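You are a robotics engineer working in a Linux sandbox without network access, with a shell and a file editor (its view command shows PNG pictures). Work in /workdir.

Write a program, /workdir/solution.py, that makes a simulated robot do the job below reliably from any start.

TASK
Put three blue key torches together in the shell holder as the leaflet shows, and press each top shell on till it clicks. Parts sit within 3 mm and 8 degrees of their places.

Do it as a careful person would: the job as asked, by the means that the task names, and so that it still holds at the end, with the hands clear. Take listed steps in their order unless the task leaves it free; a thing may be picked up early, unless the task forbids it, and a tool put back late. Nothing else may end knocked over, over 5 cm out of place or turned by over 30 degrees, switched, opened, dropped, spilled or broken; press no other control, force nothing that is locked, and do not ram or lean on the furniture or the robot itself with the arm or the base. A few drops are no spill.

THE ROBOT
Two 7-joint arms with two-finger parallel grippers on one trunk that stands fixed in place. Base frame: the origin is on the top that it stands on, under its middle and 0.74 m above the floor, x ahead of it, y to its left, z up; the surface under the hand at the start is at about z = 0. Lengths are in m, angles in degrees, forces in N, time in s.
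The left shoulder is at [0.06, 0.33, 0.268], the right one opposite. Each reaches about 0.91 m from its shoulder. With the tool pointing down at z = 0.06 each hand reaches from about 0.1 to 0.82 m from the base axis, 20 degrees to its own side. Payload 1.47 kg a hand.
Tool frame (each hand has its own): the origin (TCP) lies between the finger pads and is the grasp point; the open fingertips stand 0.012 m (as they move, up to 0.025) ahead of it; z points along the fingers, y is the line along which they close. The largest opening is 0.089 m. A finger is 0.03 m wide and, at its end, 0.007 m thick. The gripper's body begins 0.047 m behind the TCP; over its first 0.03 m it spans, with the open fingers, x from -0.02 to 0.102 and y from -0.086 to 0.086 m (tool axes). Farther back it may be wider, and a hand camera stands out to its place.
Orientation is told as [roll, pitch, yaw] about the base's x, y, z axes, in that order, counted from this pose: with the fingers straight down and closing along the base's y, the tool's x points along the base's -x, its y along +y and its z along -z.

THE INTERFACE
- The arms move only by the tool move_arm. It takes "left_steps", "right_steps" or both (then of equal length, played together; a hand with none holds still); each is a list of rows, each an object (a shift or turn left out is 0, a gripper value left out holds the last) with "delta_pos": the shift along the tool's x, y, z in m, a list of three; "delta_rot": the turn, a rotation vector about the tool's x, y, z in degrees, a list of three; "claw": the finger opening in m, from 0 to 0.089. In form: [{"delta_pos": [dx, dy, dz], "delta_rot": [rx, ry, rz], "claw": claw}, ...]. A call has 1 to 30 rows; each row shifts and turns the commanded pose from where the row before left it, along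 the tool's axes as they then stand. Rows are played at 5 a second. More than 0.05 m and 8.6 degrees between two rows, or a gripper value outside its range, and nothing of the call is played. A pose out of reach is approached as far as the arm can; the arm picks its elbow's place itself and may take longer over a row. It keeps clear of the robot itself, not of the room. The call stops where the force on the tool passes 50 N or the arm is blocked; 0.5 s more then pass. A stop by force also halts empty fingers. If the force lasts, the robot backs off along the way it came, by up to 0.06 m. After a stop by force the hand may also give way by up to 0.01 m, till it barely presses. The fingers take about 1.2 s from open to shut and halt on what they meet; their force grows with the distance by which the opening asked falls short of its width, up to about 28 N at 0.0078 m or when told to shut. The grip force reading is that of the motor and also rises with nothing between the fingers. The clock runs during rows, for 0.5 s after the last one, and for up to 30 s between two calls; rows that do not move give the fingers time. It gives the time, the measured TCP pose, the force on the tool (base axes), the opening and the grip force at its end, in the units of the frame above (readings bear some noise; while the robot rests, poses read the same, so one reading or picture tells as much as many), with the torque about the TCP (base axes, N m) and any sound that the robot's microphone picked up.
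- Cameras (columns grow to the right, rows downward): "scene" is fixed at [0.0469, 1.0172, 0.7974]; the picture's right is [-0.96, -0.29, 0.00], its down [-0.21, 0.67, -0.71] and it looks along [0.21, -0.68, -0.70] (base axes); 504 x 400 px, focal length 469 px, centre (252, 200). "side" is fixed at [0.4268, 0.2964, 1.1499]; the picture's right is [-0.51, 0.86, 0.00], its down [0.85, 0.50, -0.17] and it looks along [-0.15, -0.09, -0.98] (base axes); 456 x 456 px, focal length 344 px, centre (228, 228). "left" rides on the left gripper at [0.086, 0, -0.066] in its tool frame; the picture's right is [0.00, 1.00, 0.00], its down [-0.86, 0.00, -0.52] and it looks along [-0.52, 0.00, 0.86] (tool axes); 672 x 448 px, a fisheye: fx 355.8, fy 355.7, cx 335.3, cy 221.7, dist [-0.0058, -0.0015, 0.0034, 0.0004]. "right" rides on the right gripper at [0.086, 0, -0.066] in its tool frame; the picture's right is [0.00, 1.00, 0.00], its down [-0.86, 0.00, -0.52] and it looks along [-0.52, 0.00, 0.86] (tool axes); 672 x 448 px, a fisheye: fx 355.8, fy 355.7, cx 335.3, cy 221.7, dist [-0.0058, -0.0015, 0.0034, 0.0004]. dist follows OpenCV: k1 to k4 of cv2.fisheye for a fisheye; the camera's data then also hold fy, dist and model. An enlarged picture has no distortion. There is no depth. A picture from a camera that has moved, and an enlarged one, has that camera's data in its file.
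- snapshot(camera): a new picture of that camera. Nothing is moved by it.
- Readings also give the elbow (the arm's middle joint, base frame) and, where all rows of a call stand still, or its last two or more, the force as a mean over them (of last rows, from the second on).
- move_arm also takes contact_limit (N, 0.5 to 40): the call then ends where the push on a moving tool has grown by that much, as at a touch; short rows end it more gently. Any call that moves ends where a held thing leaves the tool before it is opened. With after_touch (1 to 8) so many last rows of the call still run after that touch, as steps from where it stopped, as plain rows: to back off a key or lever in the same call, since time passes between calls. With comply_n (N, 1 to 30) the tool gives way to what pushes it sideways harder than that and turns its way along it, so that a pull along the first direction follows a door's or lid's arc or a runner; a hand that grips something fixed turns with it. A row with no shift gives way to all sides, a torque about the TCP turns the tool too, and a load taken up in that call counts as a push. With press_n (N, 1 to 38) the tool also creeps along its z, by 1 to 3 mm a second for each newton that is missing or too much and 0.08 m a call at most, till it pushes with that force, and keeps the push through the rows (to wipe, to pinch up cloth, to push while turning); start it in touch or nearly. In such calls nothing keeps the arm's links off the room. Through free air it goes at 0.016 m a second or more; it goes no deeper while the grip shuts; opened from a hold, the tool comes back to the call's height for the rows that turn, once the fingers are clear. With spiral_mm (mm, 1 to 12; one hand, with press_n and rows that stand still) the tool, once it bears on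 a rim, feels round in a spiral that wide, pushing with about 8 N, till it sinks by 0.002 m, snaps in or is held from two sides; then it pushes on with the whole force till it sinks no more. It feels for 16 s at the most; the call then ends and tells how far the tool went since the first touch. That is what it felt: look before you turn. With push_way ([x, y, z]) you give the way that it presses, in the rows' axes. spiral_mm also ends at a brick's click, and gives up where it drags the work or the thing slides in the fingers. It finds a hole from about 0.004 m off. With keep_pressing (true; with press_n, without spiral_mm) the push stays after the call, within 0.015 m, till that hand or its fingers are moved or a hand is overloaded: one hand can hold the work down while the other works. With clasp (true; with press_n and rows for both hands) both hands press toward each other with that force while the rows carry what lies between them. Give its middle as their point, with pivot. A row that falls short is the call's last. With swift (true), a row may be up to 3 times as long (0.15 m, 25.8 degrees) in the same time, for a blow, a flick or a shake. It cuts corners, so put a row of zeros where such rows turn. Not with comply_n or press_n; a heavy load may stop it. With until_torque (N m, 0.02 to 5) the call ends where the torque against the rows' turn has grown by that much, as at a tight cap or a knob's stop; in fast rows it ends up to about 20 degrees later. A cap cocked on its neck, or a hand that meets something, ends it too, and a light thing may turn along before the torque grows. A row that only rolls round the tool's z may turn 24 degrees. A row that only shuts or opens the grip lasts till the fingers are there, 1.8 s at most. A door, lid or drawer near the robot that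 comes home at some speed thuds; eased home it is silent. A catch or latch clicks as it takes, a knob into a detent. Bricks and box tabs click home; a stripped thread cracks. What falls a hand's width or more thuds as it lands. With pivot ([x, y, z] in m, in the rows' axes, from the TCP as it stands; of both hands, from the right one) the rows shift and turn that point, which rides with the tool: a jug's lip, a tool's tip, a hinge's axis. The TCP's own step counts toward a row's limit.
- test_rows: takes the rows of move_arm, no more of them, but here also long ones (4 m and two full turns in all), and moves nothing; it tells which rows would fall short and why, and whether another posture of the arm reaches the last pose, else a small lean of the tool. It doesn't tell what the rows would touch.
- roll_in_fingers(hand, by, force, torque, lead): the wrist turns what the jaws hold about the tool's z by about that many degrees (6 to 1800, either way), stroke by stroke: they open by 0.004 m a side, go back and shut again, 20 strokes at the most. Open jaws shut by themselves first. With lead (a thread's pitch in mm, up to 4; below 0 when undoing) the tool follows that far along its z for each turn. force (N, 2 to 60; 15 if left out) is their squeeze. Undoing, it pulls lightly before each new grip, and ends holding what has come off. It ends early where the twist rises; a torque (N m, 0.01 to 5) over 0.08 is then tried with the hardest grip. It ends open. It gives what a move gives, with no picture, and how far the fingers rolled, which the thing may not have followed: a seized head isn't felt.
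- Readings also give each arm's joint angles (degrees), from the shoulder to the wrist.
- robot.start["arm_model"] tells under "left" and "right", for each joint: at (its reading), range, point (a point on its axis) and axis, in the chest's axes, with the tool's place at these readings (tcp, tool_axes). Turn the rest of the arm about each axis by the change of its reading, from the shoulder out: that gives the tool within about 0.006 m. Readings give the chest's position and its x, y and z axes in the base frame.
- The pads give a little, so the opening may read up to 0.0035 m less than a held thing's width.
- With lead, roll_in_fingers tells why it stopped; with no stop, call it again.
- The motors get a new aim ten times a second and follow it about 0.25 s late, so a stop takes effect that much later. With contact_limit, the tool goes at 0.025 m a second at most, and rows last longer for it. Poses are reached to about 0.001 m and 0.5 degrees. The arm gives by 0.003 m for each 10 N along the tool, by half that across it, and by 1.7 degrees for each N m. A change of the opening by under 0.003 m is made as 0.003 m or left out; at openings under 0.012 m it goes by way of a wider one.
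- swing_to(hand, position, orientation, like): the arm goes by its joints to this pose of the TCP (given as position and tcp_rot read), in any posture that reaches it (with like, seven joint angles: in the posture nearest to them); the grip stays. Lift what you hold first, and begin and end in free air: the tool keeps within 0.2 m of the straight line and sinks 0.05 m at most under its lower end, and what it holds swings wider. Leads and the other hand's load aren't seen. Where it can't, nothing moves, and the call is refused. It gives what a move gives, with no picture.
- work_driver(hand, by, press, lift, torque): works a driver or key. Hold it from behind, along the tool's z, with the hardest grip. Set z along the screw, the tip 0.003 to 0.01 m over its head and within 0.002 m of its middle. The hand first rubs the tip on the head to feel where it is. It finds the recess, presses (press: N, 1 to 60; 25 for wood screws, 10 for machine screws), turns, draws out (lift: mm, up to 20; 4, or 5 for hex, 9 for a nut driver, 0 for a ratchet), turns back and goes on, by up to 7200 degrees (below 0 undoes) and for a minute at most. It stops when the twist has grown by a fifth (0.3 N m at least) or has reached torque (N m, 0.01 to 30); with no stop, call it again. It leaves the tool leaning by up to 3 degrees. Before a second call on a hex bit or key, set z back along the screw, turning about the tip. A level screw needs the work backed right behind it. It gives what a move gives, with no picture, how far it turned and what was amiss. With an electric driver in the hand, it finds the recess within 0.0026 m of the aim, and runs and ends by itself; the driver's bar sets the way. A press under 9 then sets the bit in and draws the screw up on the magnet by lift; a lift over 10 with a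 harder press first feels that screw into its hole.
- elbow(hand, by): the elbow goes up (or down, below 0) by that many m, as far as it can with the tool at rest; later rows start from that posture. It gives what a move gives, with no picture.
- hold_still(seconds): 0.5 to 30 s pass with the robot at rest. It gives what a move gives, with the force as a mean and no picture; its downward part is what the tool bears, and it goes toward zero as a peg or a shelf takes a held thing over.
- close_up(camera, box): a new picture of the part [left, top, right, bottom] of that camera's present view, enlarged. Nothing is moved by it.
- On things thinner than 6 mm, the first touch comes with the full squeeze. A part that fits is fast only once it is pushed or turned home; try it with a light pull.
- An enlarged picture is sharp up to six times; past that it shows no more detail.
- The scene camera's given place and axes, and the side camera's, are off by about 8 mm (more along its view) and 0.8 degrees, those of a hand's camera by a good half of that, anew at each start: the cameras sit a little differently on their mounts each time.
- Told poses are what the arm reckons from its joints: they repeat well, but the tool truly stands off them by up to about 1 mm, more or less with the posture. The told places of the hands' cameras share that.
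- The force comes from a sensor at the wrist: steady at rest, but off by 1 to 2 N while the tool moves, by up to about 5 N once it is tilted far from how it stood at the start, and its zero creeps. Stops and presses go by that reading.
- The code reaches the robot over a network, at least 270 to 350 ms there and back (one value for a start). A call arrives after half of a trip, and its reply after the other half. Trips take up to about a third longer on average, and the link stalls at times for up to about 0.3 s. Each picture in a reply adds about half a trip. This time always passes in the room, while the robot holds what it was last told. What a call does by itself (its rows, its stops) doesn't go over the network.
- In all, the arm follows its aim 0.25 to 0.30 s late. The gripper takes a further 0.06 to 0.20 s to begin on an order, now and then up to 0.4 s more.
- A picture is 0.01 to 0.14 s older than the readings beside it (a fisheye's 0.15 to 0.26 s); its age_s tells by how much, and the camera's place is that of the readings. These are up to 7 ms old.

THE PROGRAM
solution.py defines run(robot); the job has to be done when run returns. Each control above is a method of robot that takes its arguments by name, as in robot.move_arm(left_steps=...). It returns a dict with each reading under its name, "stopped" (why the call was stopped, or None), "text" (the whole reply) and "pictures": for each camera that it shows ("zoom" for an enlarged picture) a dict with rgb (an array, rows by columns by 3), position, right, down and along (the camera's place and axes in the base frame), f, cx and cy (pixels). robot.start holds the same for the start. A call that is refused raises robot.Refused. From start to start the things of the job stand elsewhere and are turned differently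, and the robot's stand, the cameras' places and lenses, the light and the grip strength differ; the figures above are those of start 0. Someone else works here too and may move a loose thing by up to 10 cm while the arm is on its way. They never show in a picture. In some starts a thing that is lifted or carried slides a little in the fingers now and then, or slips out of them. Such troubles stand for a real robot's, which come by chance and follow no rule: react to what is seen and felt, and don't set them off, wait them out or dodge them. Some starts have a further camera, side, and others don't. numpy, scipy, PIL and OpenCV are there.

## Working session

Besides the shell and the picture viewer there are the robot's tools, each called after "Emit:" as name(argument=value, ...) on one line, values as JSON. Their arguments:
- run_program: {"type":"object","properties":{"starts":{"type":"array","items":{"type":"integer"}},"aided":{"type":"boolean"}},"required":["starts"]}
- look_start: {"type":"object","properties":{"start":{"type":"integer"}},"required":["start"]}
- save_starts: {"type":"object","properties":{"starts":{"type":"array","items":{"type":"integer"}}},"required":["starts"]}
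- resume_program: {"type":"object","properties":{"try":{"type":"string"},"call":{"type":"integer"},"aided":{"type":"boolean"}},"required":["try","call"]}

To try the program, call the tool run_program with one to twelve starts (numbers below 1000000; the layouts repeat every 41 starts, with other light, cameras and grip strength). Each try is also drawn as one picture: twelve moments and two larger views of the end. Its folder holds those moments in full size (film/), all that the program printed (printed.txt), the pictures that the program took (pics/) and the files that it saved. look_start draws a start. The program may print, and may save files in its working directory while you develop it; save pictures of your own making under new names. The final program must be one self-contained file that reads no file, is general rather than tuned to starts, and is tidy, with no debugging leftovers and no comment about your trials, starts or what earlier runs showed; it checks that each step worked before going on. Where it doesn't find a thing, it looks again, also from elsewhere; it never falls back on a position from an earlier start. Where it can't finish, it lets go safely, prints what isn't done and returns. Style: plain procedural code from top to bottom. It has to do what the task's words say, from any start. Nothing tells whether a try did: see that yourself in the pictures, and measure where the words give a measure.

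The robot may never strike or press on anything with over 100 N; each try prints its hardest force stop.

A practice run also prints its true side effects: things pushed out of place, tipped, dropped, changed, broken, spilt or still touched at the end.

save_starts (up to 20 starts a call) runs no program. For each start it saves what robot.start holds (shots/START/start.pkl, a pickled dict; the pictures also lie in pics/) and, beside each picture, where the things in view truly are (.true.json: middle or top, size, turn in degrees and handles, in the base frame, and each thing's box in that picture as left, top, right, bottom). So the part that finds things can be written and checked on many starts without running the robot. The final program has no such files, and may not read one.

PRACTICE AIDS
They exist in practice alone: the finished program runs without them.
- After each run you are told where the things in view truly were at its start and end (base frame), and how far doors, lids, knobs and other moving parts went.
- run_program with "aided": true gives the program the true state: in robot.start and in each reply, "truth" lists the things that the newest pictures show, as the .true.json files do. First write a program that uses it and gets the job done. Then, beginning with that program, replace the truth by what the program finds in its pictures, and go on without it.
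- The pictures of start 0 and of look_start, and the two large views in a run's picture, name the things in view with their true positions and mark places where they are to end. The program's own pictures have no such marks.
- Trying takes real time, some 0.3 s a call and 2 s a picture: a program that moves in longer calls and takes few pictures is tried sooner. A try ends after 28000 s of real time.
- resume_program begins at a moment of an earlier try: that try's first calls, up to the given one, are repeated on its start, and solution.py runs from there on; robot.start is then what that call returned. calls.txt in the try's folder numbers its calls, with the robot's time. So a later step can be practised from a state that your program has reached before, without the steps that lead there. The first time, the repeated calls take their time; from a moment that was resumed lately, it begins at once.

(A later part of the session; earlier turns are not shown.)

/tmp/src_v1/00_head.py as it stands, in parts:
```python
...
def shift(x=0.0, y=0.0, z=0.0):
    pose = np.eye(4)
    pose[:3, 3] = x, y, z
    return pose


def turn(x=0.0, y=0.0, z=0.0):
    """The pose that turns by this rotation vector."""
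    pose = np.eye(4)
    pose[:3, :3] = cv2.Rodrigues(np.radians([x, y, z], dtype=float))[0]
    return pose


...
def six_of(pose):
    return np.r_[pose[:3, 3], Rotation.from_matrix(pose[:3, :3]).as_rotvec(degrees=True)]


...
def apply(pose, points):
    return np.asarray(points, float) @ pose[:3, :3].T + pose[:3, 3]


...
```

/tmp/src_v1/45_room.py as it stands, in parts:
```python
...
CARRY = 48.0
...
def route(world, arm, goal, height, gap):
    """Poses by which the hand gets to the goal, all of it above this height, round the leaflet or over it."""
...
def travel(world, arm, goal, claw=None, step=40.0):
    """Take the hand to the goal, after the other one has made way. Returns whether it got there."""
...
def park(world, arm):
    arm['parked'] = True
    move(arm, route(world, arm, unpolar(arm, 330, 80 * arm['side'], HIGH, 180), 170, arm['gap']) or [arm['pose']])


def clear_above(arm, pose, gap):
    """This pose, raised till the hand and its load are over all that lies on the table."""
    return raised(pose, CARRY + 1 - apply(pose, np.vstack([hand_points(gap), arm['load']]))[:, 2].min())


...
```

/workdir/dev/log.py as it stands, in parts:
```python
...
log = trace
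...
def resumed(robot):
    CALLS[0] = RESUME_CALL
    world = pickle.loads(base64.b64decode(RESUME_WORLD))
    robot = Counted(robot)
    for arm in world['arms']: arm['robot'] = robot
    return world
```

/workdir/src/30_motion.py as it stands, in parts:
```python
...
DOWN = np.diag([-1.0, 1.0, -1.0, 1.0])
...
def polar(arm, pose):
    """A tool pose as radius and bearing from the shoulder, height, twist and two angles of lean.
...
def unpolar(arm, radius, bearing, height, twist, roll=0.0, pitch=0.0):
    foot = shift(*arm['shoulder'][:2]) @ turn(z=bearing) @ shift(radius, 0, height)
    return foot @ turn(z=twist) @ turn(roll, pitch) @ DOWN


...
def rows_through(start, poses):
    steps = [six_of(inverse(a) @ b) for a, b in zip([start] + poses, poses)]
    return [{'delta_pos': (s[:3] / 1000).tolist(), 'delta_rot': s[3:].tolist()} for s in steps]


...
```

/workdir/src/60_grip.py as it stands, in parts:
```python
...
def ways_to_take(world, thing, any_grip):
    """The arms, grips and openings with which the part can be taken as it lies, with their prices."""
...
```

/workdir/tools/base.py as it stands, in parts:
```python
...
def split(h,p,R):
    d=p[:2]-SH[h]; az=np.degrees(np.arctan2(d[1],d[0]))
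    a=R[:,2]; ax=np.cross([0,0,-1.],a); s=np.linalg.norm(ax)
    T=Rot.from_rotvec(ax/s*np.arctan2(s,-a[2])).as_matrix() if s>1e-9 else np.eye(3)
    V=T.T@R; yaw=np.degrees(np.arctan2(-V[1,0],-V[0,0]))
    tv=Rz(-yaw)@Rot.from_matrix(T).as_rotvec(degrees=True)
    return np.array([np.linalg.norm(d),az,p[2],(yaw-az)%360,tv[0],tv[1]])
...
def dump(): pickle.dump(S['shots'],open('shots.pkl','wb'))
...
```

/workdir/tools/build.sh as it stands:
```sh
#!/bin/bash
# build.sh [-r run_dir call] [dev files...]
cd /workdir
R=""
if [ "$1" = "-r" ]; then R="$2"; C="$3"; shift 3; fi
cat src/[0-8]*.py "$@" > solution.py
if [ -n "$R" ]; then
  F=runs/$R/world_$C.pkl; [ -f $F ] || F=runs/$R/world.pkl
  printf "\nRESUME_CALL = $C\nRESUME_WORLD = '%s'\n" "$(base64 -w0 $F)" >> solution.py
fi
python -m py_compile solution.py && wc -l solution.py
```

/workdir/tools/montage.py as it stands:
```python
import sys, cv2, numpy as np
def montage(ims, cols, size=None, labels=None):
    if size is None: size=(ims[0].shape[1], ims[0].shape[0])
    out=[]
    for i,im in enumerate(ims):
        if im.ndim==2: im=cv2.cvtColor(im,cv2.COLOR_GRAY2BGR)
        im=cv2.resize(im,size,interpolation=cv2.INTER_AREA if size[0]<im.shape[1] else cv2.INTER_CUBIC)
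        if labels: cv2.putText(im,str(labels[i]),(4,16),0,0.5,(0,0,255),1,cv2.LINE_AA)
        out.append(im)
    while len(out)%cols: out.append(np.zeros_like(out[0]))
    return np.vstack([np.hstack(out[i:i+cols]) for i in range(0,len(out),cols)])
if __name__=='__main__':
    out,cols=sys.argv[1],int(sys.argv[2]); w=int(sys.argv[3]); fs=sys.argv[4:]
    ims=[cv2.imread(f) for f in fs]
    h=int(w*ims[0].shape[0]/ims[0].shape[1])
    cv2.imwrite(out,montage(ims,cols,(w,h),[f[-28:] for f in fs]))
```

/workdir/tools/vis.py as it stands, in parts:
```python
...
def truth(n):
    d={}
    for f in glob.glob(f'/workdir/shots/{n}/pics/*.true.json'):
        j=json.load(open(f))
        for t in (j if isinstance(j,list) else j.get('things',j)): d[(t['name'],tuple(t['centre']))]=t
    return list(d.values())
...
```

```bash
cd /workdir; cat > tools/brief.sh <<'E'
#!/bin/bash
# brief.sh run_dir : the log after stock-taking, shortened
sed -n '/=== saved/,$p' /workdir/runs/$1/log.txt | grep -v "lower\|opened\|=== saved" | sed 's/  */ /g; s/\[ /[/g' | cut -c1-170
E
chmod +x tools/brief.sh; tools/brief.sh 017_start0 | grep -v "check \(bottom\|cell\)"
```

```text
bottom shell to 0 left price 0.0 
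[40] look bottom shell left [424.22 504.57 0.44 -0.2 -0.17 121.45] moved [-0.59 -1.72 -0.23 -0.12 0.58 -0.37] [0.69, 0.69, 0.13]
 gripped -0.34 44.0 21.4 [0.22 0.26 0.31] [-0.18 -0.43 -0.24]
[41] held [0.24 0.83 -0.23 -0.03 0.05 0.16] 0.64 gap 44.0
 grip off 0.1 -0.57 0.15
[42] nest 0 [-0.06 0.13 -0.41 0.08 -0.17 -0.12] 0.75
 left bottom shell 0.44 spare 0.0 nudge (0, 0)
[43] nest 0 [0.05 0.42 0.17 -0.1 -0.08 -0.42] 0.71
bottom shell to 1 left price 0.0 
[44] look bottom shell left [301.18 540.71 0.08 -0.16 -0.14 149.27] moved [0.16 -0.07 -1.02 -0.38 0.48 0.06] [0.7, 0.7, 0.12]
 gripped 0.22 44.0 21.5 [-0.02 0.16 0.01] [0.31 -0.29 0.32]
[45] held [-0.06 0.36 -0.32 -0.28 -0.04 -0.02] 0.62 gap 44.0
 grip off -0.56 -0.4 0.19
[46] nest 1 [0.24 0.04 -0.42 0.14 -0.1 -0.15] 0.76
 left bottom shell 0.44 spare 0.0 nudge (0, 0)
[47] nest 1 [-0.16 -0.4 0.1 -0.02 -0.07 0.14] 0.71
bottom shell to 2 left price 0.0 
[48] look bottom shell left [490.73 684.83 0.59 -0.15 0.15 -55.23] moved [-0.22 -0.25 -1.09 -0.23 0.3 0. ] [0.67, 0.67, 0.12]
 gripped -0.08 44.0 21.2 [-0.05 0.27 0.2 ] [-0.03 -0.03 0.22]
[49] held [0.07 1.07 1.8 2.94 1.25 -0.27] 0.62 gap 43.7
 grip off 3.87 -0.09 3.27
[50] nest 2 [-0.27 -0.03 -0.5 0.12 -0.16 0.03] 0.76
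 GIVING UP THIS GRIP
[51] held [0.02 -0.03 0. -0.02 0.01 0.01] 0.64 gap 43.7
 laid bottom shell [349.8 476.7 0. 0. 0. 0.05]
bottom shell to 2 left price 0.0 
[52] look bottom shell left [349.83 477.14 -0.03 -0.12 0.01 0.17] moved [0.03 0.44 -0.03 -0.12 0.01 0.12] [0.71, 0.71, 0.12]
 gripped 0.04 44.0 22.0 [-0.13 0.19 0.42] [0.27 0.34 0.34]
[53] held [-0.11 1.28 1.92 2.48 1. -0.42] 0.63 gap 43.7
 grip off 3.4 0.26 2.63
[54] nest 2 [-0.44 -0.08 -0.75 0.1 -0.13 -0.03] 0.76
 GIVING UP THIS GRIP
[55] held [0. -0.03 -0.01 -0.03 0.02 -0.01] 0.64 gap 44.0
 laid bottom shell [349.8 476.7 0. 0. 0. 0.05]
bottom shell to 2 left price 0.0 
[56] look bottom shell left [349.84 476.6 0.04 -0.09 0.07 0.15] moved [0.04 -0.1 0.04 -0.09 0.07 0.1 ] [0.72, 0.72, 0.13]
 gripped 0.16 44.0 22.0 [0.04 0.34 0.28] [0.13 -0.01 0.06]
[57] held [0.26 0.38 0.05 0.13 0.03 0. ] 0.62 gap 44.0
 grip off 0.11 -0.1 0.18
[58] nest 2 [-0.06 0.04 -0.23 0.12 -0.09 0. ] 0.76
 left bottom shell -0.02 spare 0.0 nudge (0, 0)
[59] nest 2 [0.54 0.03 0.01 -0.03 -0.07 0.05] 0.71
cell module to 0 left price 0.0 
[60] look cell module left [113.82 612.1 -1.06 -0.2 0.15 92.56] moved [0.35 -0.87 -0.3 -0.52 -0.1 -0.2 ] [0.85, 0.85, 0.46]
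 gripped 0.27 14.0 19.0 [-0.21 0.01 0.03] [0.08 0.17 0.37]
[61] held [-0.09 0.09 0.89 0.08 0.38 -0.46] 0.68 gap 14.0
 grip off 0.7 0.25 0.59
[62] nest 0 [0.01 -0.24 0.19 -0.19 -0.09 -0.49] 0.64
 left cell module 4.82 spare 0 nudge (0, 0)
 STUCK
[63] held [0.01 -0.01 -0. 0. -0.02 0.02] 0.69 gap 14.0
 grip off 0.69 0.24 0.57
[64] nest 0 [0.16 0.01 0.39 -0.18 -0.06 -0.18] 0.65
 left cell module -0.89 spare 0 nudge (0, 0)
[65] nest 0 [0.96 -0.13 0.12 -0.19 -0.1 0. ] 0.71
cell module to 1 left price 2.88 
[66] look cell module left [462.25 151.38 -0.53 -0.33 0.01 100.81] moved [-0.13 -0.07 0.46 -0.17 0.11 -0.16] [0.86, 0.86, 0.56]
 gripped -0.47 14.0 22.6 [-0.12 0.36 0.11] [-0.06 0.04 -0.47]
[67] held [-0.73 -0.03 -0.01 0.25 0.63 0.65] 0.66 gap 14.0
 grip off 0.72 0.62 0.98
[68] nest 1 [-0.39 -0.41 0.4 -0.18 -0.06 0.07] 0.63
 left cell module -0.97 spare 0 nudge (0, 0)
[69] nest 1 [0.33 -0.19 0.02 -0.24 -0.05 -0.66] 0.71
cell module to 2 right price 0.61 relay
 TRAVEL FAILED time: 447.7
left_position: [0.1173, 0.6553, 0.3303]
left_tcp_rot: [0.1, 0.1, -100.2]
left_contact_force: [0.0, 0.2, -0.2]
left_torque: [-0.02, -0.01, 0.0]
left_finger_gap: 0.0888
left_grasp_force: 0.1
left_joint angles: [-71.6, -29.2, -6.4, 127.3, -3.1, 81.7, 3.0]
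left_elbow: [0.0239, 0.239, 0.549]

cell module to 2 right price 0.11 relay
 TRAVEL FAILED time: 448.9
left_position: [0.1174, 0.6553, 0.3302]
left_tcp_rot: [0.1, 0.1, -100.2]
left_contact_force: [-0.2, 0.1, -0.2]
left_torque: [-0.02, -0.03, -0.01]
left_finger_gap: 0.0888
left_grasp_force: 0.0
left_joint angles: [-71.6, -29.2, -6.4, 127.3, -3.1, 81.7, 3.0]
left_elbow: [0.0239, 0.239, 0.54
cell module to 2 right price 0.11 relay
 TRAVEL FAILED time: 450.1
left_position: [0.1174, 0.6553, 0.3302]
left_tcp_rot: [0.1, 0.1, -100.2]
left_contact_force: [-0.2, 0.1, -0.3]
left_torque: [-0.01, -0.03, -0.01]
left_finger_gap: 0.0888
left_grasp_force: 0.1
left_joint angles: [-71.6, -29.2, -6.4, 127.3, -3.1, 81.7, 3.0]
left_elbow: [0.0239, 0.239, 0.54
cell module to 2 right price 0.11 relay
 TRAVEL FAILED time: 451.4
left_position: [0.1174, 0.6553, 0.3302]
left_tcp_rot: [0.1, 0.1, -100.2]
left_contact_force: [-0.2, 0.2, -0.2]
left_torque: [-0.03, -0.04, 0.0]
left_finger_gap: 0.0888
left_grasp_force: 0.0
left_joint angles: [-71.6, -29.2, -6.4, 127.3, -3.1, 81.7, 3.0]
left_elbow: [0.0239, 0.239, 0.549]
cell module to 2 right price 0.11 relay
 TRAVEL FAILED time: 452.6
left_position: [0.1174, 0.6553, 0.3302]
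left_tcp_rot: [0.1, 0.1, -100.2]
left_contact_force: [0.0, 0.0, -0.2]
left_torque: [0.0, -0.01, -0.01]
left_finger_gap: 0.0888
left_grasp_force: 0.1
left_joint angles: [-71.6, -29.2, -6.4, 127.3, -3.1, 81.7, 3.0]
left_elbow: [0.0239, 0.239, 0.549]

cell module to 2 right price 0.11 relay
 TRAVEL FAILED time: 453.8
left_position: [0.1174, 0.6553, 0.3302]
left_tcp_rot: [0.1, 0.1, -100.2]
left_contact_force: [-0.1, 0.1, -0.2]
left_torque: [-0.01, -0.02, -0.01]
left_finger_gap: 0.0888
left_grasp_force: 0.1
left_joint angles: [-71.6, -29.2, -6.4, 127.3, -3.1, 81.7, 3.0]
left_elbow: [0.0239, 0.239, 0.54
cell module to 2 right price 0.11 relay
 TRAVEL FAILED time: 455.1
left_position: [0.1174, 0.6553, 0.3302]
left_tcp_rot: [0.1, 0.1, -100.2]
left_contact_force: [-0.1, 0.2, -0.1]
left_torque: [-0.01, -0.03, -0.01]
left_finger_gap: 0.0888
left_grasp_force: 0.1
left_joint angles: [-71.6, -29.2, -6.4, 127.3, -3.1, 81.7, 3.0]
left_elbow: [0.0239, 0.239, 0.54
cell module to 2 right price 0.11 relay
 TRAVEL FAILED time: 456.3
left_position: [0.1174, 0.6553, 0.3302]
left_tcp_rot: [0.1, 0.1, -100.2]
left_contact_force: [-0.2, 0.1, -0.2]
left_torque: [0.0, -0.04, 0.0]
left_finger_gap: 0.0888
left_grasp_force: 0.0
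left_joint angles: [-71.6, -29.2, -6.4, 127.3, -3.1, 81.7, 3.0]
left_elbow: [0.0239, 0.239, 0.549]
r
cell module to 2 right price 0.11 relay
 TRAVEL FAILED time: 457.5
left_position: [0.1174, 0.6553, 0.3302]
left_tcp_rot: [0.1, 0.1, -100.2]
left_contact_force: [0.0, 0.1, -0.3]
left_torque: [-0.02, -0.02, 0.0]
left_finger_gap: 0.0888
left_grasp_force: 0.0
left_joint angles: [-71.6, -29.2, -6.4, 127.3, -3.1, 81.7, 3.0]
left_elbow: [0.0239, 0.239, 0.549]

cell module to 2 right price 0.11 relay
 TRAVEL FAILED time: 458.7
left_position: [0.1174, 0.6553, 0.3302]
left_tcp_rot: [0.1, 0.1, -100.2]
left_contact_force: [-0.3, 0.1, -0.2]
left_torque: [-0.01, -0.05, 0.0]
left_finger_gap: 0.0888
left_grasp_force: 0.0
left_joint angles: [-71.6, -29.2, -6.4, 127.3, -3.1, 81.7, 3.0]
left_elbow: [0.0239, 0.239, 0.549]
reflector to 0 right price 0.0 
[70] look reflector right [161.4 54.19 10.79 16.04 -7.54 129.87] moved [-0.34 -0.52 -0.17 -0.11 -0.27 0.62] [0.79, 0.79, 0.21]
 gripped -0.5 27.2 21.6 [-0.05 -0.15 0.05] [0.91 0.11 -0. ]
[71] held [0.31 -0.89 0.86 -0.55 -0.25 1.6 ] 0.84 gap 27.2
 grip off 1.06 -0.78 1.81
[72] nest 0 [0.16 0. 0.32 -0.17 -0.47 0.65] 0.7
 left reflector 0.7 spare 0.76 nudge (0, 0)
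[73] nest 0 [-0.54 0.83 0.68 -0.08 -0.47 0.77] 0.69
 check reflector [1.11 0.14 -1.14 1.16 0.01 -0.13] 0.78 
reflector to 1 right price 1.0 
[74] look reflector right [451.22 -147.41 11.07 3.47 -13.54 31.49] moved [-0.28 0.52 0.47 0.01 0.18 0.64] [0.83, 0.83, 0.17]
 gripped -0.26 27.2 21.7 [-0.09 -0.3 0.09] [0.26 0.26 0.24]
[75] held [0.53 0.19 -0.84 -0.76 -1.66 0.17] 0.82 gap 27.2
 grip off 0.08 -0.09 1.95
[76] nest 1 [-0.05 0.77 0.19 -0.11 0.14 -0.02] 0.68
 left reflector -0.47 spare 0 nudge (0, 0)
[77] nest 1 [-0.34 1.23 0.64 -0.06 0.16 -0.25] 0.69
 check reflector [-0.89 0. -1.48 -2.28 -0.55 -0.33] 0.79 
button to 0 right price 0.0 
[78] look button right [394.6 118.59 0.42 0.41 -0.48 59.25] moved [0.13 0.56 0.41 -0.19 -0.52 0.4 ] [0.8, 0.8, 0.52]
 gripped -0.04 12.0 17.9 [-0.19 -0.24 -0.06] [-0.01 -0.1 -0.5 ]
[79] held [0.15 0.22 -1.75 0.07 1. 0.91] 0.79 gap 11.5
 grip off -0.8 -0.42 1.13
[80] nest 0 [0.82 0.61 0.35 0.4 -0.03 0.66] 0.66
 left button 0.73 spare 1.5 nudge (0, 0)
[81] nest 0 [0.18 -0.43 0.64 0.2 -0.02 1.38] 0.63
 check button [-0.67 -0.01 -1.11 -0.3 0.16 -1.68] 0.67 
 check reflector [0.1 0.66 -1.28 -1.32 -0.28 -0.14] 0.8 
button to 1 left price 1.0 
[82] look button left [161.61 561.51 -0.21 0.26 -0.09 88.02] moved [0.67 -0.72 0.44 -0.54 -0.9 -0.57] [0.83, 0.83, 0.54]
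 gripped 0.54 11.5 18.8 [0.01 0. 0.19] [0.05 -0.21 0.04]
[83] held [-0.06 -0.19 0.58 -0.46 -0.19 0.21] 0.74 gap 11.5
 grip off 0.51 -0.07 0.09
[84] nest 1 [-0.07 -0.31 -0.25 0.01 -0.03 -1.04] 0.68
 left button 2.58 spare 2.81 nudge (0, 0)
[85] nest 1 [0.03 -1.22 0.46 -0.13 -0.18 0.23] 0.71
 check button [-0.43 0.1 -1.08 0.03 0.06 -1.7 ] 0.6 
 check reflector [-0.69 0.63 -1.61 -0.39 -0.67 -0.11] 0.79 
swivel ring to 0 left price 0.0 
[86] look swivel ring left [268.39 14.39 12.79 0.04 0.11 -0.06] moved [-0.59 0.34 1.28 -0.13 0.32 -0.45] [0.69, 0.69, 0.51]
 gripped 0.01 28.8 21.3 [0.05 0.07 -0.05] [-0.63 0.01 0.01]
[87] held [-0.3 -0.04 0.26 -0.23 0.05 0.6 ] 0.76 gap 28.8
 grip off 0.31 -0.37 0.74
[88] nest 0 [-0.29 -1.28 0.61 -0.23 -0.39 0.73] 0.69
 left swivel ring -0.24 spare 0.0 nudge (0, 0)
[89] nest 0 [-0.53 -1.08 0.29 -0.02 -0.25 0.75] 0.64
 check button [0.26 -0.17 0.05 -0.62 0.33 -1.31] 0.59 
 check swivel ring [0.65 -0.36 -1.25 -0.84 0.59 -0.34] 0.57 
 check reflector [1.32 0.26 -1.32 -1.73 0.16 -0.26] 0.68 
swivel ring to 1 left price 0.0 
[90] look swivel ring left [268.34 -41.19 12.44 0.13 0.23 0.05] moved [-0.96 0.76 0.7 -0.08 0.23 -0.34] [0.76, 0.76, 0.59]
 gripped -0.35 28.8 22.3 [-0.18 0.36 1.5 ] [0.08 0.15 0.55]
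[91] held [0.34 0.07 0.21 -0.09 -0.19 -0.53] 0.73 gap 28.8
 grip off -0.28 -0.3 0.64
[92] nest 1 [-0.19 -0.3 0.05 -0.35 -0.07 0.32] 0.73
 left swivel ring -0.72 spare 0.0 nudge (0, 0)
[93] nest 1 [0.43 -0.77 0.17 -0.28 -0.13 0.41] 0.7
 check swivel ring [0.3 0.13 0.35 0.2 4.64 0.11] 0.4 
 check button [-0.98 -1.06 -0.73 0.72 1.16 -0.11] 0.59 
 check reflector [-0.79 0.04 -1.41 -1.75 -0.52 -0.45] 0.71 
top shell to 0 left price 0.0 
[94] look top shell left [306.32 -170.02 -15.05 0.94 0.21 32.97] moved [-0.62 0.15 0.62 -0.19 -0.16 0.08] [0.77, 0.77, 0.12]
 gripped -0.19 43.7 21.5 [-0.06 -0.1 1.46] [-0.64 -0.2 0.73]
[95] held [0.27 -0.54 -1.35 -6.28 -0.02 -0.37] 0.69 gap 42.3
 grip off 1.1 -1.09 6.76
[96] nest 0 [0.79 -1.38 0.52 -0.16 -0.17 0.74] 0.63
 left top shell 1.24 spare 0.0 nudge (0, 0)
 pressed 20 [0.2 0. -1.5] [-7.65 1.52 18.73] time: 738.8 heard: snap
 pressed 30 [1. -0.6 -0.2] [-10.09 3.4 27.16] time: 750.2 chest axes: [[1.0, 0.0, 0.0003], [0.0, 1.0, 0.0002], [-0.0003, -0.0002, 1.0]]
 pressed 30 [0.9 -1. -0.3] [-10.34 3.58 27.21] time: 759.1 chest axes: [[1.0, 0.0, 0.0003], [0.0, 1.0, 0.0002], [-0.0003, -0.0002, 1.0]]
 pressed 30 [0.8 -1. -0.5] [-10.24 3.54 26.86] time: 767.9 chest axes: [[1.0, 0.0, 0.0004], [0.0, 1.0, 0.0002], [-0.0004, -0.0002, 1.0]]
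[97] check swivel ring [-3.06 1.26 -1.37 0.79 1.74 3.13] 0.39 BAD
 check top shell [-1.73 1.29 0.52 0.28 -0.06 -1.12] 0.76 
top shell to 1 left price 0.88 
[98] look top shell left [432.18 27.04 -15.1 0.4 -0.34 -100.87] moved [1.56 0.11 0.25 1.71 -0.29 -0.13] [0.83, 0.83, 0.16]
 gripped -0.36 44.0 20.4 [0.04 -0.02 -0.38] [-0.35 0.21 0.26]
[99] held [0.43 -0.21 -0.24 0.08 -0.14 0.06] 0.67 gap 44.0
 grip off -0.29 -0.58 0.48
[100] nest 1 [-0.04 -0.65 0.03 -0.09 -0.05 0.46] 0.62
 left top shell 1.61 spare 0.0 nudge (0, 0)
 pressed 20 [1.2 -0.1 -1.3] [-7.24 1.65 18.8 ] time: 806.2 heard: snap
 pressed 30 [0.5 0.2 -0.4] [-12.07 0.81 27.25] time: 817.4 chest axes: [[1.0, 0.0, 0.0004], [0.0, 1.0, 0.0003], [-0.0004, -0.0003, 1.0]]
 pressed 30 [0.5 -0.2 -0.5] [-13.38 1.88 27.86] time: 826.2 chest axes: [[1.0, 0.0, 0.0004], [0.0, 1.0, 0.0003], [-0.0004, -0.0003, 1.0]]
 pressed 30 [1.1 -0.4 -0.5] [-11.48 0.51 27.2 ] time: 835.7 chest axes: [[1.0, 0.0, 0.0004], [0.0, 1.0, 0.0003], [-0.0004, -0.0003, 1.0]]
[101] check top shell [-0.49 0.88 1.07 0.18 -0.16 -0.12] 0.76 
 check swivel ring [-1.91 -0.4 -0.93 0.26 1.53 -8.31] 0.39 BAD
```

View /workdir/runs/017_start1/film.png

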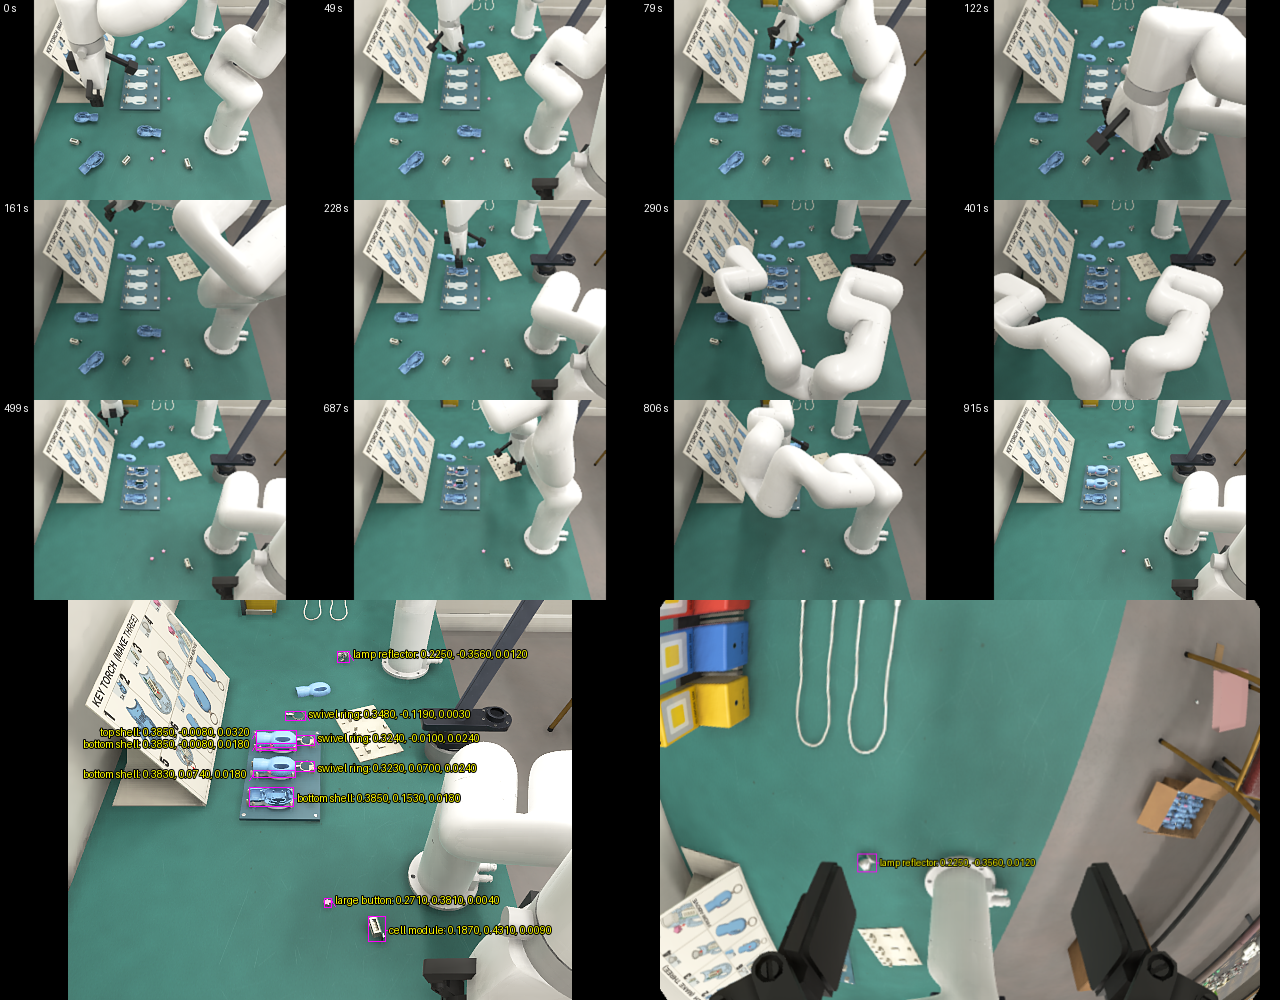

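```bash
cd /workdir; tools/brief.sh 017_start1 | grep -v "check \(bottom\|cell\|refl\)\|^left_\|^$\|^r\|pressed 30\|grip off\| nest " | uniq | cut -c1-150 | head -110; sed -n '195,200p' runs/017_start0/calls.txt | cut -c1-300
```

```text
bottom shell to 0 right price 0.0 
[46] look bottom shell right [325.69 308.3 0.52 0.22 -0.37 172.96] moved [-0.38 -0.7 -0.1 0.15 0.32 -0.45] [0.69, 0.69, 0.16]
 gripped -0.46 44.1 27.9 [0.08 -0.06 0.37] [-0.05 0.1 -0.06]
[47] held [-0.26 0.36 -0.65 0.17 -0.08 0.28] 0.61 gap 44.1
 left bottom shell 0.03 spare 0.0 nudge (0, 0)
bottom shell to 1 left price 1.0 
[50] look bottom shell left [511.78 427.43 0.01 0.18 -0.36 51.49] moved [0.78 -0.83 -0.62 0.05 -0.16 -0.14] [0.71, 0.71, 0.14]
 gripped 0.19 44.1 26.7 [-0.22 0.08 0.43] [0.52 0.25 0.39]
[51] held [-0.37 0.19 -0.08 0.1 0.1 -0.09] 0.63 gap 44.1
 left bottom shell 0.61 spare 0.0 nudge (0, 0)
bottom shell to 2 left price 1.0 relay
[54] look bottom shell left [570.53 246.25 0.1 -0.59 0.32 -178.49] moved [-2.67 0.13 -0.3 -0.15 -0.26 0.28] [0.72, 0.72, 0.12]
 gripped -0.54 32.9 27.1 [0.23 0. 0.15] [-0.18 0. -0.44]
[55] held [0.54 1.29 0.33 4.37 -2.53 -0.13] 0.67 gap 32.5
 laid bottom shell [492.19 317.53 0. 0. 0. 45.02]
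bottom shell to 2 left price 0.0 
[56] look bottom shell left [492.65 317.53 -0.09 0.06 -0.39 45.04] moved [0.33 -0.32 -0.09 -0.09 -0.37 0.02] [0.7, 0.7, 0.15]
 gripped 0.09 44.1 26.9 [0.21 0.2 0.57] [-0.26 -0.06 0.29]
[57] held [0.25 0.57 -0.08 0.21 -0.02 0.04] 0.63 gap 44.1
 left bottom shell 0.31 spare 0.0 nudge (0, 0)
cell module to 0 left price 0.0 
[60] look cell module left [397.11 414.43 -0.87 -0.08 -0.21 -125.87] moved [0.66 0.59 0.45 -0.11 -0.23 -0.02] [0.85, 0.85, 0.52]
 gripped -0.17 14.1 18.1 [0.19 0.32 0.43] [-0.12 -0.19 -0.07]
[61] held [0.39 -0.2 -0.12 -0.71 -0.65 0.14] 0.75 gap 14.1
 left cell module -0.86 spare 0 nudge (0, 0)
cell module to 1 left price 0.0 
[64] look cell module left [585.78 348.38 -0.64 0.51 0.19 164.45] moved [-0.03 0.33 0.64 0.13 -0.54 -0.13] [0.85, 0.86, 0.52]
 gripped 0.02 14.1 17.9 [0.48 0.54 0.51] [-0.49 0.59 0.02]
[65] held [-0.09 -0.53 -0.11 -1.07 0.79 0.12] 0.72 gap 14.1
 left cell module -0.68 spare 0 nudge (0, 0)
cell module to 2 left price 1.0 relay
 TRAVEL FAILED time: 434.2
cell module to 2 left price 1.0 relay
 TRAVEL FAILED time: 435.5
cell module to 2 left price 1.0 relay
 TRAVEL FAILED time: 436.7
cell module to 2 left price 1.0 relay
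 TRAVEL FAILED time: 437.9
cell module to 2 left price 1.0 relay
 TRAVEL FAILED time: 439.1
cell module to 2 left price 1.0 relay
 TRAVEL FAILED time: 440.3
cell module to 2 left price 1.0 relay
 TRAVEL FAILED time: 441.5
cell module to 2 left price 1.0 relay
 TRAVEL FAILED time: 442.7
cell module to 2 left price 1.0 relay
 TRAVEL FAILED time: 443.9
cell module to 2 left price 1.0 relay
 TRAVEL FAILED time: 445.1
[68] look reflector left [334.24 -91.6 11.03 15.4 -7.96 128.69] moved [-0.31 -0.54 1.63 -0.27 0.23 -0.01] [0.79, 0.8, 0.26]
 gripped 0.57 27.2 27.1 [0.54 0.46 0.18] [-0.27 0.18 0.27]
[69] held [0.67 0.29 0.45 -0.42 -0.4 0.4 ] 0.83 gap 27.2
 left reflector 0.01 spare 0.46 nudge (0, 0)
[72] look reflector right [523.75 -305.47 10.49 -9.27 -11.84 -77.44] moved [1.03 0.49 1.21 -0.13 0. -0.4 ] [0.85, 0.85, 0.17]
 gripped 0.61 26.8 27.4 [-0.35 0.2 0.18] [-0.01 -0.1 0.61]
[73] held [-1.57 0.03 -2.17 0.5 6.31 0.35] 0.85 gap 25.6
 left reflector -1.16 spare 0 nudge (0, 0)
button to 0 right price 0.0 
[76] look button right [248.45 139.73 0.49 -0.46 -0.68 -79.49] moved [0.12 -0.56 0.33 -1.83 -0.95 -0.82] [0.8, 0.8, 0.52]
 gripped -0.54 12.0 18.5 [-0.29 0.22 0.41] [-0.39 0.15 -0.33]
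[77] held [-0.35 -0.31 -0.39 -0.65 0.71 0.35] 0.77 gap 12.0
 left button 1.99 spare 2.78 nudge (0, 0)
 check button [-0.61 -0.34 -0.6 -0.54 -0.03 -0.17] 0.63 
button to 1 left price 1.0 
[80] look button left [310.91 410.28 -0.36 0.87 -0.27 120.57] moved [0.11 -0.43 -0.15 -0.37 -0.77 -0.68] [0.86, 0.86, 0.45]
 gripped 0.19 11.6 19.7 [0.04 0.08 0.65] [0.68 0.37 0.01]
[81] held [-0.43 -0.7 0.43 -0.15 0.21 -0.44] 0.77 gap 11.6
 left button 4.63 spare 2.93 nudge (0, 0)
 STUCK
[83] held [0.01 0.01 0.03 0.26 -0.03 0.04] 0.79 gap 11.6
 left button 5.26 spare 2.88 nudge (0, 0)
 STUCK
[85] held [0. -0.01 0.01 -0.03 0.06 0.03] 0.78 gap 11.6
 left button 2.6 spare 2.92 nudge (0, 0.6)
 check button [-0.74 0.16 -1.24 0.43 0.2 -1.3 ] 0.7 
swivel ring to 0 left price 0.69 
[88] look swivel ring left [174.54 -122.92 12.47 -0.03 0.13 20.19] moved [-0.12 -1.4 0.85 -0.77 0.92 -0.21] [0.73, 0.73, 0.53]
 gripped 0.62 28.9 27.1 [0.14 0.29 0.94] [0.51 0.23 0.62]
[89] held [-0.11 -0.11 1.93 -10.36 6.17 0.1 ] 0.76 gap 28.3
 GIVING UP THIS GRIP
[91] held [-0.26 -0.01 0.18 0.14 -0.1 0.08] 0.76 gap 28.3
 laid swivel ring [350.07 -120. 12.7 0. 0. 0.02]
swivel ring to 0 left price 0.74 
[92] look swivel ring left [135.71 -17.76 12.38 -0.09 0.2 20.37] moved [-0.05 -1.11 -0.53 1.14 -1.45 1.23] [0.74, 0.74, 0.55]
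 gripped -0.4 28.9 27.2 [0.45 0.28 0.5 ] [-0.09 0.47 -0.3 ]
[93] held [-0.06 0.47 -0.13 0.15 -0.12 -0.63] 0.77 gap 28.9
 left swivel ring -0.25 spare 0.0 nudge (0, 0)
 check button [-0.3 -0.67 -0.48 0.57 -0.96 0.24] 0.64 
 check swivel ring [-0.83 -0.43 -1.19 0.69 0.94 -0.25] 0.47 
swivel ring to 1 left price 1.09 
[96] look swivel ring left [154.85 -70.31 12.46 -0.05 0.1 20.21] moved [-0.2 -1.16 0.89 -0.99 1.26 -0.14] [0.74, 0.74, 0.52]
 gripped -0.06 28.9 27.7 [0.57 0.14 0.58] [-0.09 0.72 0.04]
[97] held [-0.15 0.56 -0.14 -0.27 -0.02 -0.88] 0.8 gap 28.9
 left swivel ring -0.44 spare 0.0 nudge (0, 0)
 check button [1.07 0.91 -1.52 0.18 0.35 -0.89] 0.65 
 check swivel ring [0.75 -0.05 -0.93 -0.44 0.49 0.55] 0.58 
top shell to 0 left price 0.0 
[100] look top shell left [446.38 -116.43 -15.99 0.39 -0. -12.41] moved [0.01 -1.16 0.36 -0.08 -0.23 -0.09] [0.83, 0.83, 0.18]
 gripped 0.35 44.5 27.6 [0.59 -0.13 0.86] [-0.56 0.78 0.27]
[101] held [0.46 0.77 0.22 -0.52 -0.22 0.09] 0.69 gap 44.5
 left top shell 1.38 spare 0.0 nudge (0, 0)
 pressed 20 [0.3 -1. -1. ] [-2.77 5.61 18.13] time: 790.7 chest axes: [[1.0, 0.0, 0.0002], [0.0, 1.0, 0.0], [-0.0002, 0.0, 1.0]]
[103] check swivel ring [0.72 -1.33 -0.98 0.16 0.15 -1.43] 0.59 
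 check top shell [-0.07 -0.5 0.66 0.1 -0.13 1.27] 0.72 
top shell to 1 left price 0.0 
[104] look top shell left [406.7 -231.91 -15.68 -0. 0.31 -115.56] moved [0.27 1.39 0.69 1.06 -0.3 0.07] [0.85, 0.85, 0.17]
 gripped -0.01 44.5 27.4 [0.54 0.03 0.8 ] [-0.49 -0.24 -0.03]
[105] held [0.37 -0.05 -0.11 0.11 -0.28 -0.2 ] 0.69 gap 44.5
 left top shell 1.54 spare 0.0 nudge (0, 0)
195 392.3 s move_arm
196 393.7 s move_arm
197 395.2 s move_arm
198 395.5 s close_up
199 401.1 s move_arm
200 401.4 s close_up
```

```bash
cd /workdir; grep "pressed" runs/017_start1/log.txt | cut -c1-110; cat > dev/reach.py <<'E'

def run(robot):
    world = resumed(robot)
    arm, right = world['arms']
    def tell(a, goals, label):
        rows = rows_through(a['pose'], goals)
        r = a['robot'].test_rows(**{a['hand'] + '_steps': rows})
        print(label, {k: v for k, v in r.items() if k not in ('pictures',)})
    thing = [t for t in world['things'] if t['kind'] == 'cell module' and abs(t['pose'][1, 3] - 292) < 3][0]
    print(six_of(thing['pose']))
    ways = ways_to_take(world, thing, True)
    for w in ways[:3] + [w for w in ways if w['arm'] is arm][:3]:
        tool = thing['pose'] @ w['pose']
        print(w['arm']['hand'], w['price'], polar(w['arm'], tool))
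    w = ways[0]
    park(world, arm)
    tool = thing['pose'] @ w['pose']
    goal = clear_above(right, tool, 30)
    tell(right, route(world, right, goal, CARRY, 30) + [tool], 'right')
    print(travel(world, right, goal), right['text'].split('\n')[-3:], six_of(right['pose']), six_of(goal))
    park(world, right)
    w = [w for w in ways if w['arm'] is arm][0]
    tool = thing['pose'] @ w['pose']
    goal = clear_above(arm, tool, 30)
    tell(arm, route(world, arm, goal, CARRY, 30) + [tool], 'left')
    print(travel(world, arm, goal), arm['text'].split('\n')[-3:], six_of(arm['pose']), six_of(goal))
E
ls runs/017_start0/*.pkl | head -3;  grep "saved" runs/017_start0/log.txt | head -1
```

```text
  pressed 20 [ 0.3 -1.  -1. ] [-2.77  5.61 18.13] time: 790.7 chest axes: [[1.0, 0.0, 0.0002], [0.0, 1.0, 0.0]
  pressed 30 [ 0.2 -1.2 -1.4] [-3.61  9.75 26.03] time: 802.3 heard: snap
  pressed 30 [ 0.2 -1.8 -0.7] [-2.66  9.8  26.72] time: 811.3 chest axes: [[1.0, 0.0, 0.0004], [0.0, 1.0, 0.0]
  pressed 30 [ 0.9 -1.5 -0.4] [-3.43  8.22 26.2 ] time: 820.8 chest axes: [[1.0, 0.0, 0.0004], [0.0, 1.0, 0.0]
  pressed 20 [ 0.7 -0.7 -1.3] [-3.36  6.56 18.25] time: 870.0 heard: snap
  pressed 30 [ 0.5 -1.1 -0.6] [-4.33  8.06 27.13] time: 881.5 chest axes: [[1.0, 0.0, 0.0004], [0.0, 1.0, 0.00
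  pressed 30 [ 0.2 -1.3 -0.5] [-5.24  7.09 26.84] time: 890.6 chest axes: [[1.0, 0.0, 0.0004], [0.0, 1.0, 0.00
  pressed 30 [ 0.8 -2.1 -0.3] [-3.95  6.34 26.37] time: 899.8 chest axes: [[1.0, 0.0, 0.0004], [0.0, 1.0, 0.00
runs/017_start0/meta.pkl
runs/017_start0/world_113.pkl
runs/017_start0/world_131.pkl
=== saved at call 73 cpu 46.21
```

```bash
cd /workdir; tools/build.sh -r 017_start0 73 dev/log.py dev/reach.py
```

```text
1483 solution.py
```

Emit:
resume_program(try="017_start0", call=73)

```text
start 0: the program ran to its end; ended at 193 s after 8 calls; force stops 0; side effects: none; picture: runs/018_start0/film.png
truly, at the start (base frame, m): bottom shell middle [0.299, 0.538, 0.01], turned 149.0 degrees; cell module middle [0.462, 0.151, 0.009], turned 101.0 degrees; lamp reflector middle [0.245, 0.347, 0.012], turned -34.0 degrees; large button middle [0.395, 0.118, 0.004], turned 59.0 degrees; swivel ring middle [0.268, 0.071, 0.013], turned 0.0 degrees; bottom shell middle [0.493, 0.687, 0.01], turned -55.0 degrees; cell module middle [0.174, 0.293, 0.009], turned 59.0 degrees; lamp reflector middle [0.161, 0.054, 0.012], turned 130.0 degrees; large button middle [0.161, 0.561, 0.004], turned 88.0 degrees; swivel ring middle [0.268, 0.015, 0.013], turned 0.0 degrees; bottom shell middle [0.421, 0.503, 0.01], turned 121.0 degrees; cell module middle [0.113, 0.612, 0.009], turned 93.0 degrees; lamp reflector middle [0.451, -0.147, 0.012], turned 31.0 degrees; large button middle [0.148, 0.477, 0.004], turned -86.0 degrees; swivel ring middle [0.268, -0.041, 0.013], turned 0.0 degrees; top shell middle [0.179, 0.201, 0.008], turned -159.0 degrees
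truly, at the end (base frame, m): bottom shell middle [0.299, 0.538, 0.01], turned 149.0 degrees; cell module middle [0.462, 0.151, 0.009], turned 101.0 degrees; lamp reflector middle [0.245, 0.347, 0.012], turned -34.0 degrees; large button middle [0.395, 0.118, 0.004], turned 59.0 degrees; swivel ring middle [0.268, 0.071, 0.013], turned 0.0 degrees; bottom shell middle [0.493, 0.687, 0.01], turned -55.0 degrees; cell module middle [0.174, 0.293, 0.009], turned 59.0 degrees; lamp reflector middle [0.161, 0.054, 0.012], turned 130.0 degrees; large button middle [0.161, 0.561, 0.004], turned 88.0 degrees; swivel ring middle [0.268, 0.015, 0.013], turned 0.0 degrees; bottom shell middle [0.421, 0.503, 0.01], turned 121.0 degrees; cell module middle [0.113, 0.612, 0.009], turned 93.0 degrees; lamp reflector middle [0.451, -0.147, 0.012], turned 31.0 degrees; large button middle [0.148, 0.477, 0.004], turned -86.0 degrees; swivel ring middle [0.268, -0.041, 0.013], turned 0.0 degrees; top shell middle [0.179, 0.201, 0.008], turned -159.0 degrees
[172.88 292.06  -1.03   0.34   0.35  59.58]
right 0.6059713530682007 [631.52  79.52  29.24  70.06   0.13  -0.45]
right 1.5 [628.5   78.75  29.17  70.83   0.13  -0.45]
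right 1.5 [629.4   78.98  31.98  70.58   0.13 -15.45]
left 2.0 [124.68 -12.62  38.72  72.32   0.47  30.13]
left 2.0 [124.68 -12.62  38.72 252.32  -0.47 -30.13]
left 2.0 [127.48 -19.33  31.98 168.9    0.13 -15.45]
right {'stopped': None, 'text': "right hand would fall short: row 1, 2 (row 1: the arm would meet the robot's body; short by 0.719 m and 37.0 degrees; no clear posture reaches the last pose from here; it does with the tool turned by [8.0, 13.0, 0.0] degrees about the base axes)", 'right hand would fall short': "row 1, 2 (row 1: the arm would meet the robot's body; short by 0.719 m and 37.0 degrees; no clear posture reaches the last pose from here; it does with the tool turned by [8.0, 13.0, 0.0] degrees about the base axes)"}
False ["right joints allow a turn about the tool's z of: [10.0, -70.0]", 'chest position: [0.0, -0.0, 0.2679]', 'chest axes: [[1.0, 0.0001, 0.0], [-0.0001, 1.0, 0.0], [0.0, 0.0, 1.0]]'] [227.   267.5   82.1  172.74 -49.86  -0.58] [174.85 290.99  74.04 173.69 -47.22  -0.73]
left {'stopped': None, 'text': "left hand would fall short: row 1, 2 (row 1: the arm would meet the robot's body; short by 0.107 m and 40.0 degrees; no clear posture reaches the last pose from here)", 'left hand would fall short': "row 1, 2 (row 1: the arm would meet the robot's body; short by 0.107 m and 40.0 degrees; no clear posture reaches the last pose from here)"}
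False ["left joints allow a turn about the tool's z of: [40.0, 0.0]", 'chest position: [0.0, -0.0, 0.2679]', 'chest axes: [[1.0, 0.0, 0.0], [0.0, 1.0, 0.0], [0.0, 0.0, 1.0]]'] [ 208.2   324.4   106.5   104.01 -119.12   24.3 ] [ 181.67  302.75   78.46   75.87 -132.2    19.86]
```

```bash
cd /workdir; cat > /tmp/a.py <<'E'
exec(open('/workdir/tools/vis.py').read())
t=truth(0)[0]; print(t)
rows=[]
for n in range(20):
    T=truth(n); names={}
    for t in T:
        names[t['name']]=names.get(t['name'],0)+1
        c=np.array(t['centre'])*1000
        dl=np.hypot(c[0]-60,c[1]-330); dr=np.hypot(c[0]-60,c[1]+330); d0=np.hypot(c[0],c[1])
        if min(dl,dr)<185 or d0<150: rows.append((n,t['name'][:8],c[:2].round().astype(int).tolist(),round(dl),round(dr),round(d0),t.get('yaw',t.get('turn'))))
    print(n,sum(names.values()),end='; ')
print()
for r in rows: print(*r)
E
python /tmp/a.py
```

```text
{'name': 'bottom shell', 'centre': [0.299, 0.538, 0.01], 'size': [0.088, 0.044, 0.019], 'yaw': 149.0, 'tilt': 0, 'foot_top_z': [0.0, 0.019], 'box': [329, -17, 407, 67]}
0 16; 1 16; 2 16; 3 16; 4 16; 5 16; 6 16; 7 16; 8 16; 9 16; 10 16; 11 16; 12 16; 13 16; 14 16; 15 16; 16 16; 17 16; 18 16; 19 16; 
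0 cell mod [174, 293] 120 633 341 59.0
0 large bu [148, 477] 171 812 499 -86.0
0 top shel [179, 201] 176 544 269 -159.0
1 lamp ref [225, -356] 706 167 421 50.0
1 swivel r [135, -18] 356 321 136 20.0
1 cell mod [187, 431] 162 772 470 103.0
2 swivel r [186, 199] 182 544 272 -19.0
2 lamp ref [170, 411] 137 749 445 -149.0
3 bottom s [183, 261] 141 604 319 128.0
3 cell mod [156, 442] 148 778 469 -55.0
3 bottom s [83, 513] 184 843 520 -93.0
4 lamp ref [202, 225] 177 573 302 165.0
4 large bu [196, 277] 146 622 339 32.0
4 swivel r [113, -70] 403 265 133 -2.0
4 cell mod [51, 438] 108 768 441 116.0
4 large bu [175, 322] 115 662 366 -17.0
4 lamp ref [86, 61] 270 392 105 -9.0
4 swivel r [109, -182] 514 156 212 -2.0
5 lamp ref [165, 393] 122 731 426 -180.0
5 lamp ref [145, 36] 306 376 149 -9.0
6 cell mod [139, 405] 109 739 428 -85.0
6 top shel [104, -27] 360 306 107 114.0
7 lamp ref [131, -195] 530 153 235 -148.0
8 bottom s [135, 177] 170 513 223 -62.0
8 swivel r [223, -308] 658 164 380 -14.0
9 bottom s [4, 502] 181 834 502 -165.0
9 lamp ref [68, 35] 295 365 76 -37.0
9 large bu [97, 469] 144 800 479 -10.0
10 bottom s [194, 268] 148 613 331 -34.0
10 lamp ref [126, -253] 587 101 283 -9.0
10 top shel [70, -150] 480 180 166 24.0
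11 lamp ref [65, -63] 393 267 91 89.0
11 top shel [51, -163] 493 167 171 -97.0
12 lamp ref [93, 1] 331 333 93 86.0
12 large bu [203, 391] 155 735 441 -164.0
12 top shel [155, -194] 533 166 248 -109.0
13 cell mod [225, 406] 182 754 464 -108.0
13 lamp ref [56, 60] 270 390 82 10.0
13 large bu [167, 270] 123 609 317 172.0
13 top shel [220, -254] 606 177 336 157.0
14 bottom s [157, 232] 138 570 280 114.0
14 large bu [221, 268] 173 619 347 -144.0
15 lamp ref [103, -19] 352 314 105 -41.0
15 large bu [169, 211] 161 552 270 91.0
17 cell mod [113, 451] 132 783 465 39.0
17 cell mod [187, 380] 136 721 424 -50.0
17 large bu [184, 250] 148 593 310 -109.0
18 swivel r [199, -216] 563 180 294 16.0
18 swivel r [215, -269] 619 167 344 16.0
18 swivel r [231, -323] 675 171 397 16.0
19 bottom s [193, 250] 155 595 316 98.0
19 cell mod [154, 375] 104 711 405 86.0
19 cell mod [122, 498] 179 830 513 167.0
19 lamp ref [109, 79] 256 412 135 -93.0
19 cell mod [213, 410] 173 756 462 -38.0
```

```bash
cd /workdir; cat > dev/reach.py <<'E'

def run(robot):
    world = resumed(robot)
    left, right = world['arms']
    rng = np.random.default_rng(1)
    data = []
    def probe(arm, tool, label):
        a, b = polar(arm, arm['pose']), polar(arm, tool)
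        up = b + [0, 0, 50, 0, 0, 0]
        mid = np.r_[max(b[0], 300) if label == 'own' else min(b[0], 450), up[1], up[2] + 20, up[3:]]
        if label == 'post': mid[1] *= 0.6
        ps = [a + (mid - a) * k / 12 for k in range(1, 13)] + [mid + (up - mid) * k / 8 for k in range(1, 9)] + [(up + b) / 2, b]
        rows = rows_through(arm['pose'], [unpolar(arm, *p) for p in ps])
        text = arm['robot'].test_rows(**{arm['hand'] + '_steps': rows})['text']
        data.append(dict(hand=arm['hand'], tool=tool, label=label, text=text, gap=arm['gap']))
        pickle.dump(data, open('reach.pkl', 'wb'))
    def sample(arm, centre, radii, bearings):
        while True:
            r, b = rng.uniform(*radii), rng.uniform(*bearings)
            x, y, _ = apply(shift(*centre) @ turn(z=b), [r, 0, 0])
            lean, way = rng.choice([0, 15, 30, 45], p=[0.2, 0.3, 0.3, 0.2]), b + rng.uniform(-100, 100)
            tool = shift(x, y, 6) @ turn(*apply(turn(z=way), [0, lean, 0])) @ turn(z=rng.uniform(0, 360)) @ DOWN @ shift(z=-25)
            if 14 < polar(arm, tool)[3] < 346:
                return tool
    travel(world, left, unpolar(left, 330, 0, 200, 180), 30)
    for k in range(500): probe(left, sample(left, (60, 330), (100, 190), (-70, 100)), 'own')
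    for k in range(120): probe(left, sample(left, (0, 0), (70, 150), (-50, 60)), 'post')
    travel(world, right, unpolar(right, 330, 30, 200, 180), 30)
    for k in range(150): probe(right, sample(right, (60, 330), (100, 190), (-80, 0)), 'other')
E
tools/build.sh -r 017_start0 73 dev/log.py dev/reach.py
```

```text
1486 solution.py
```

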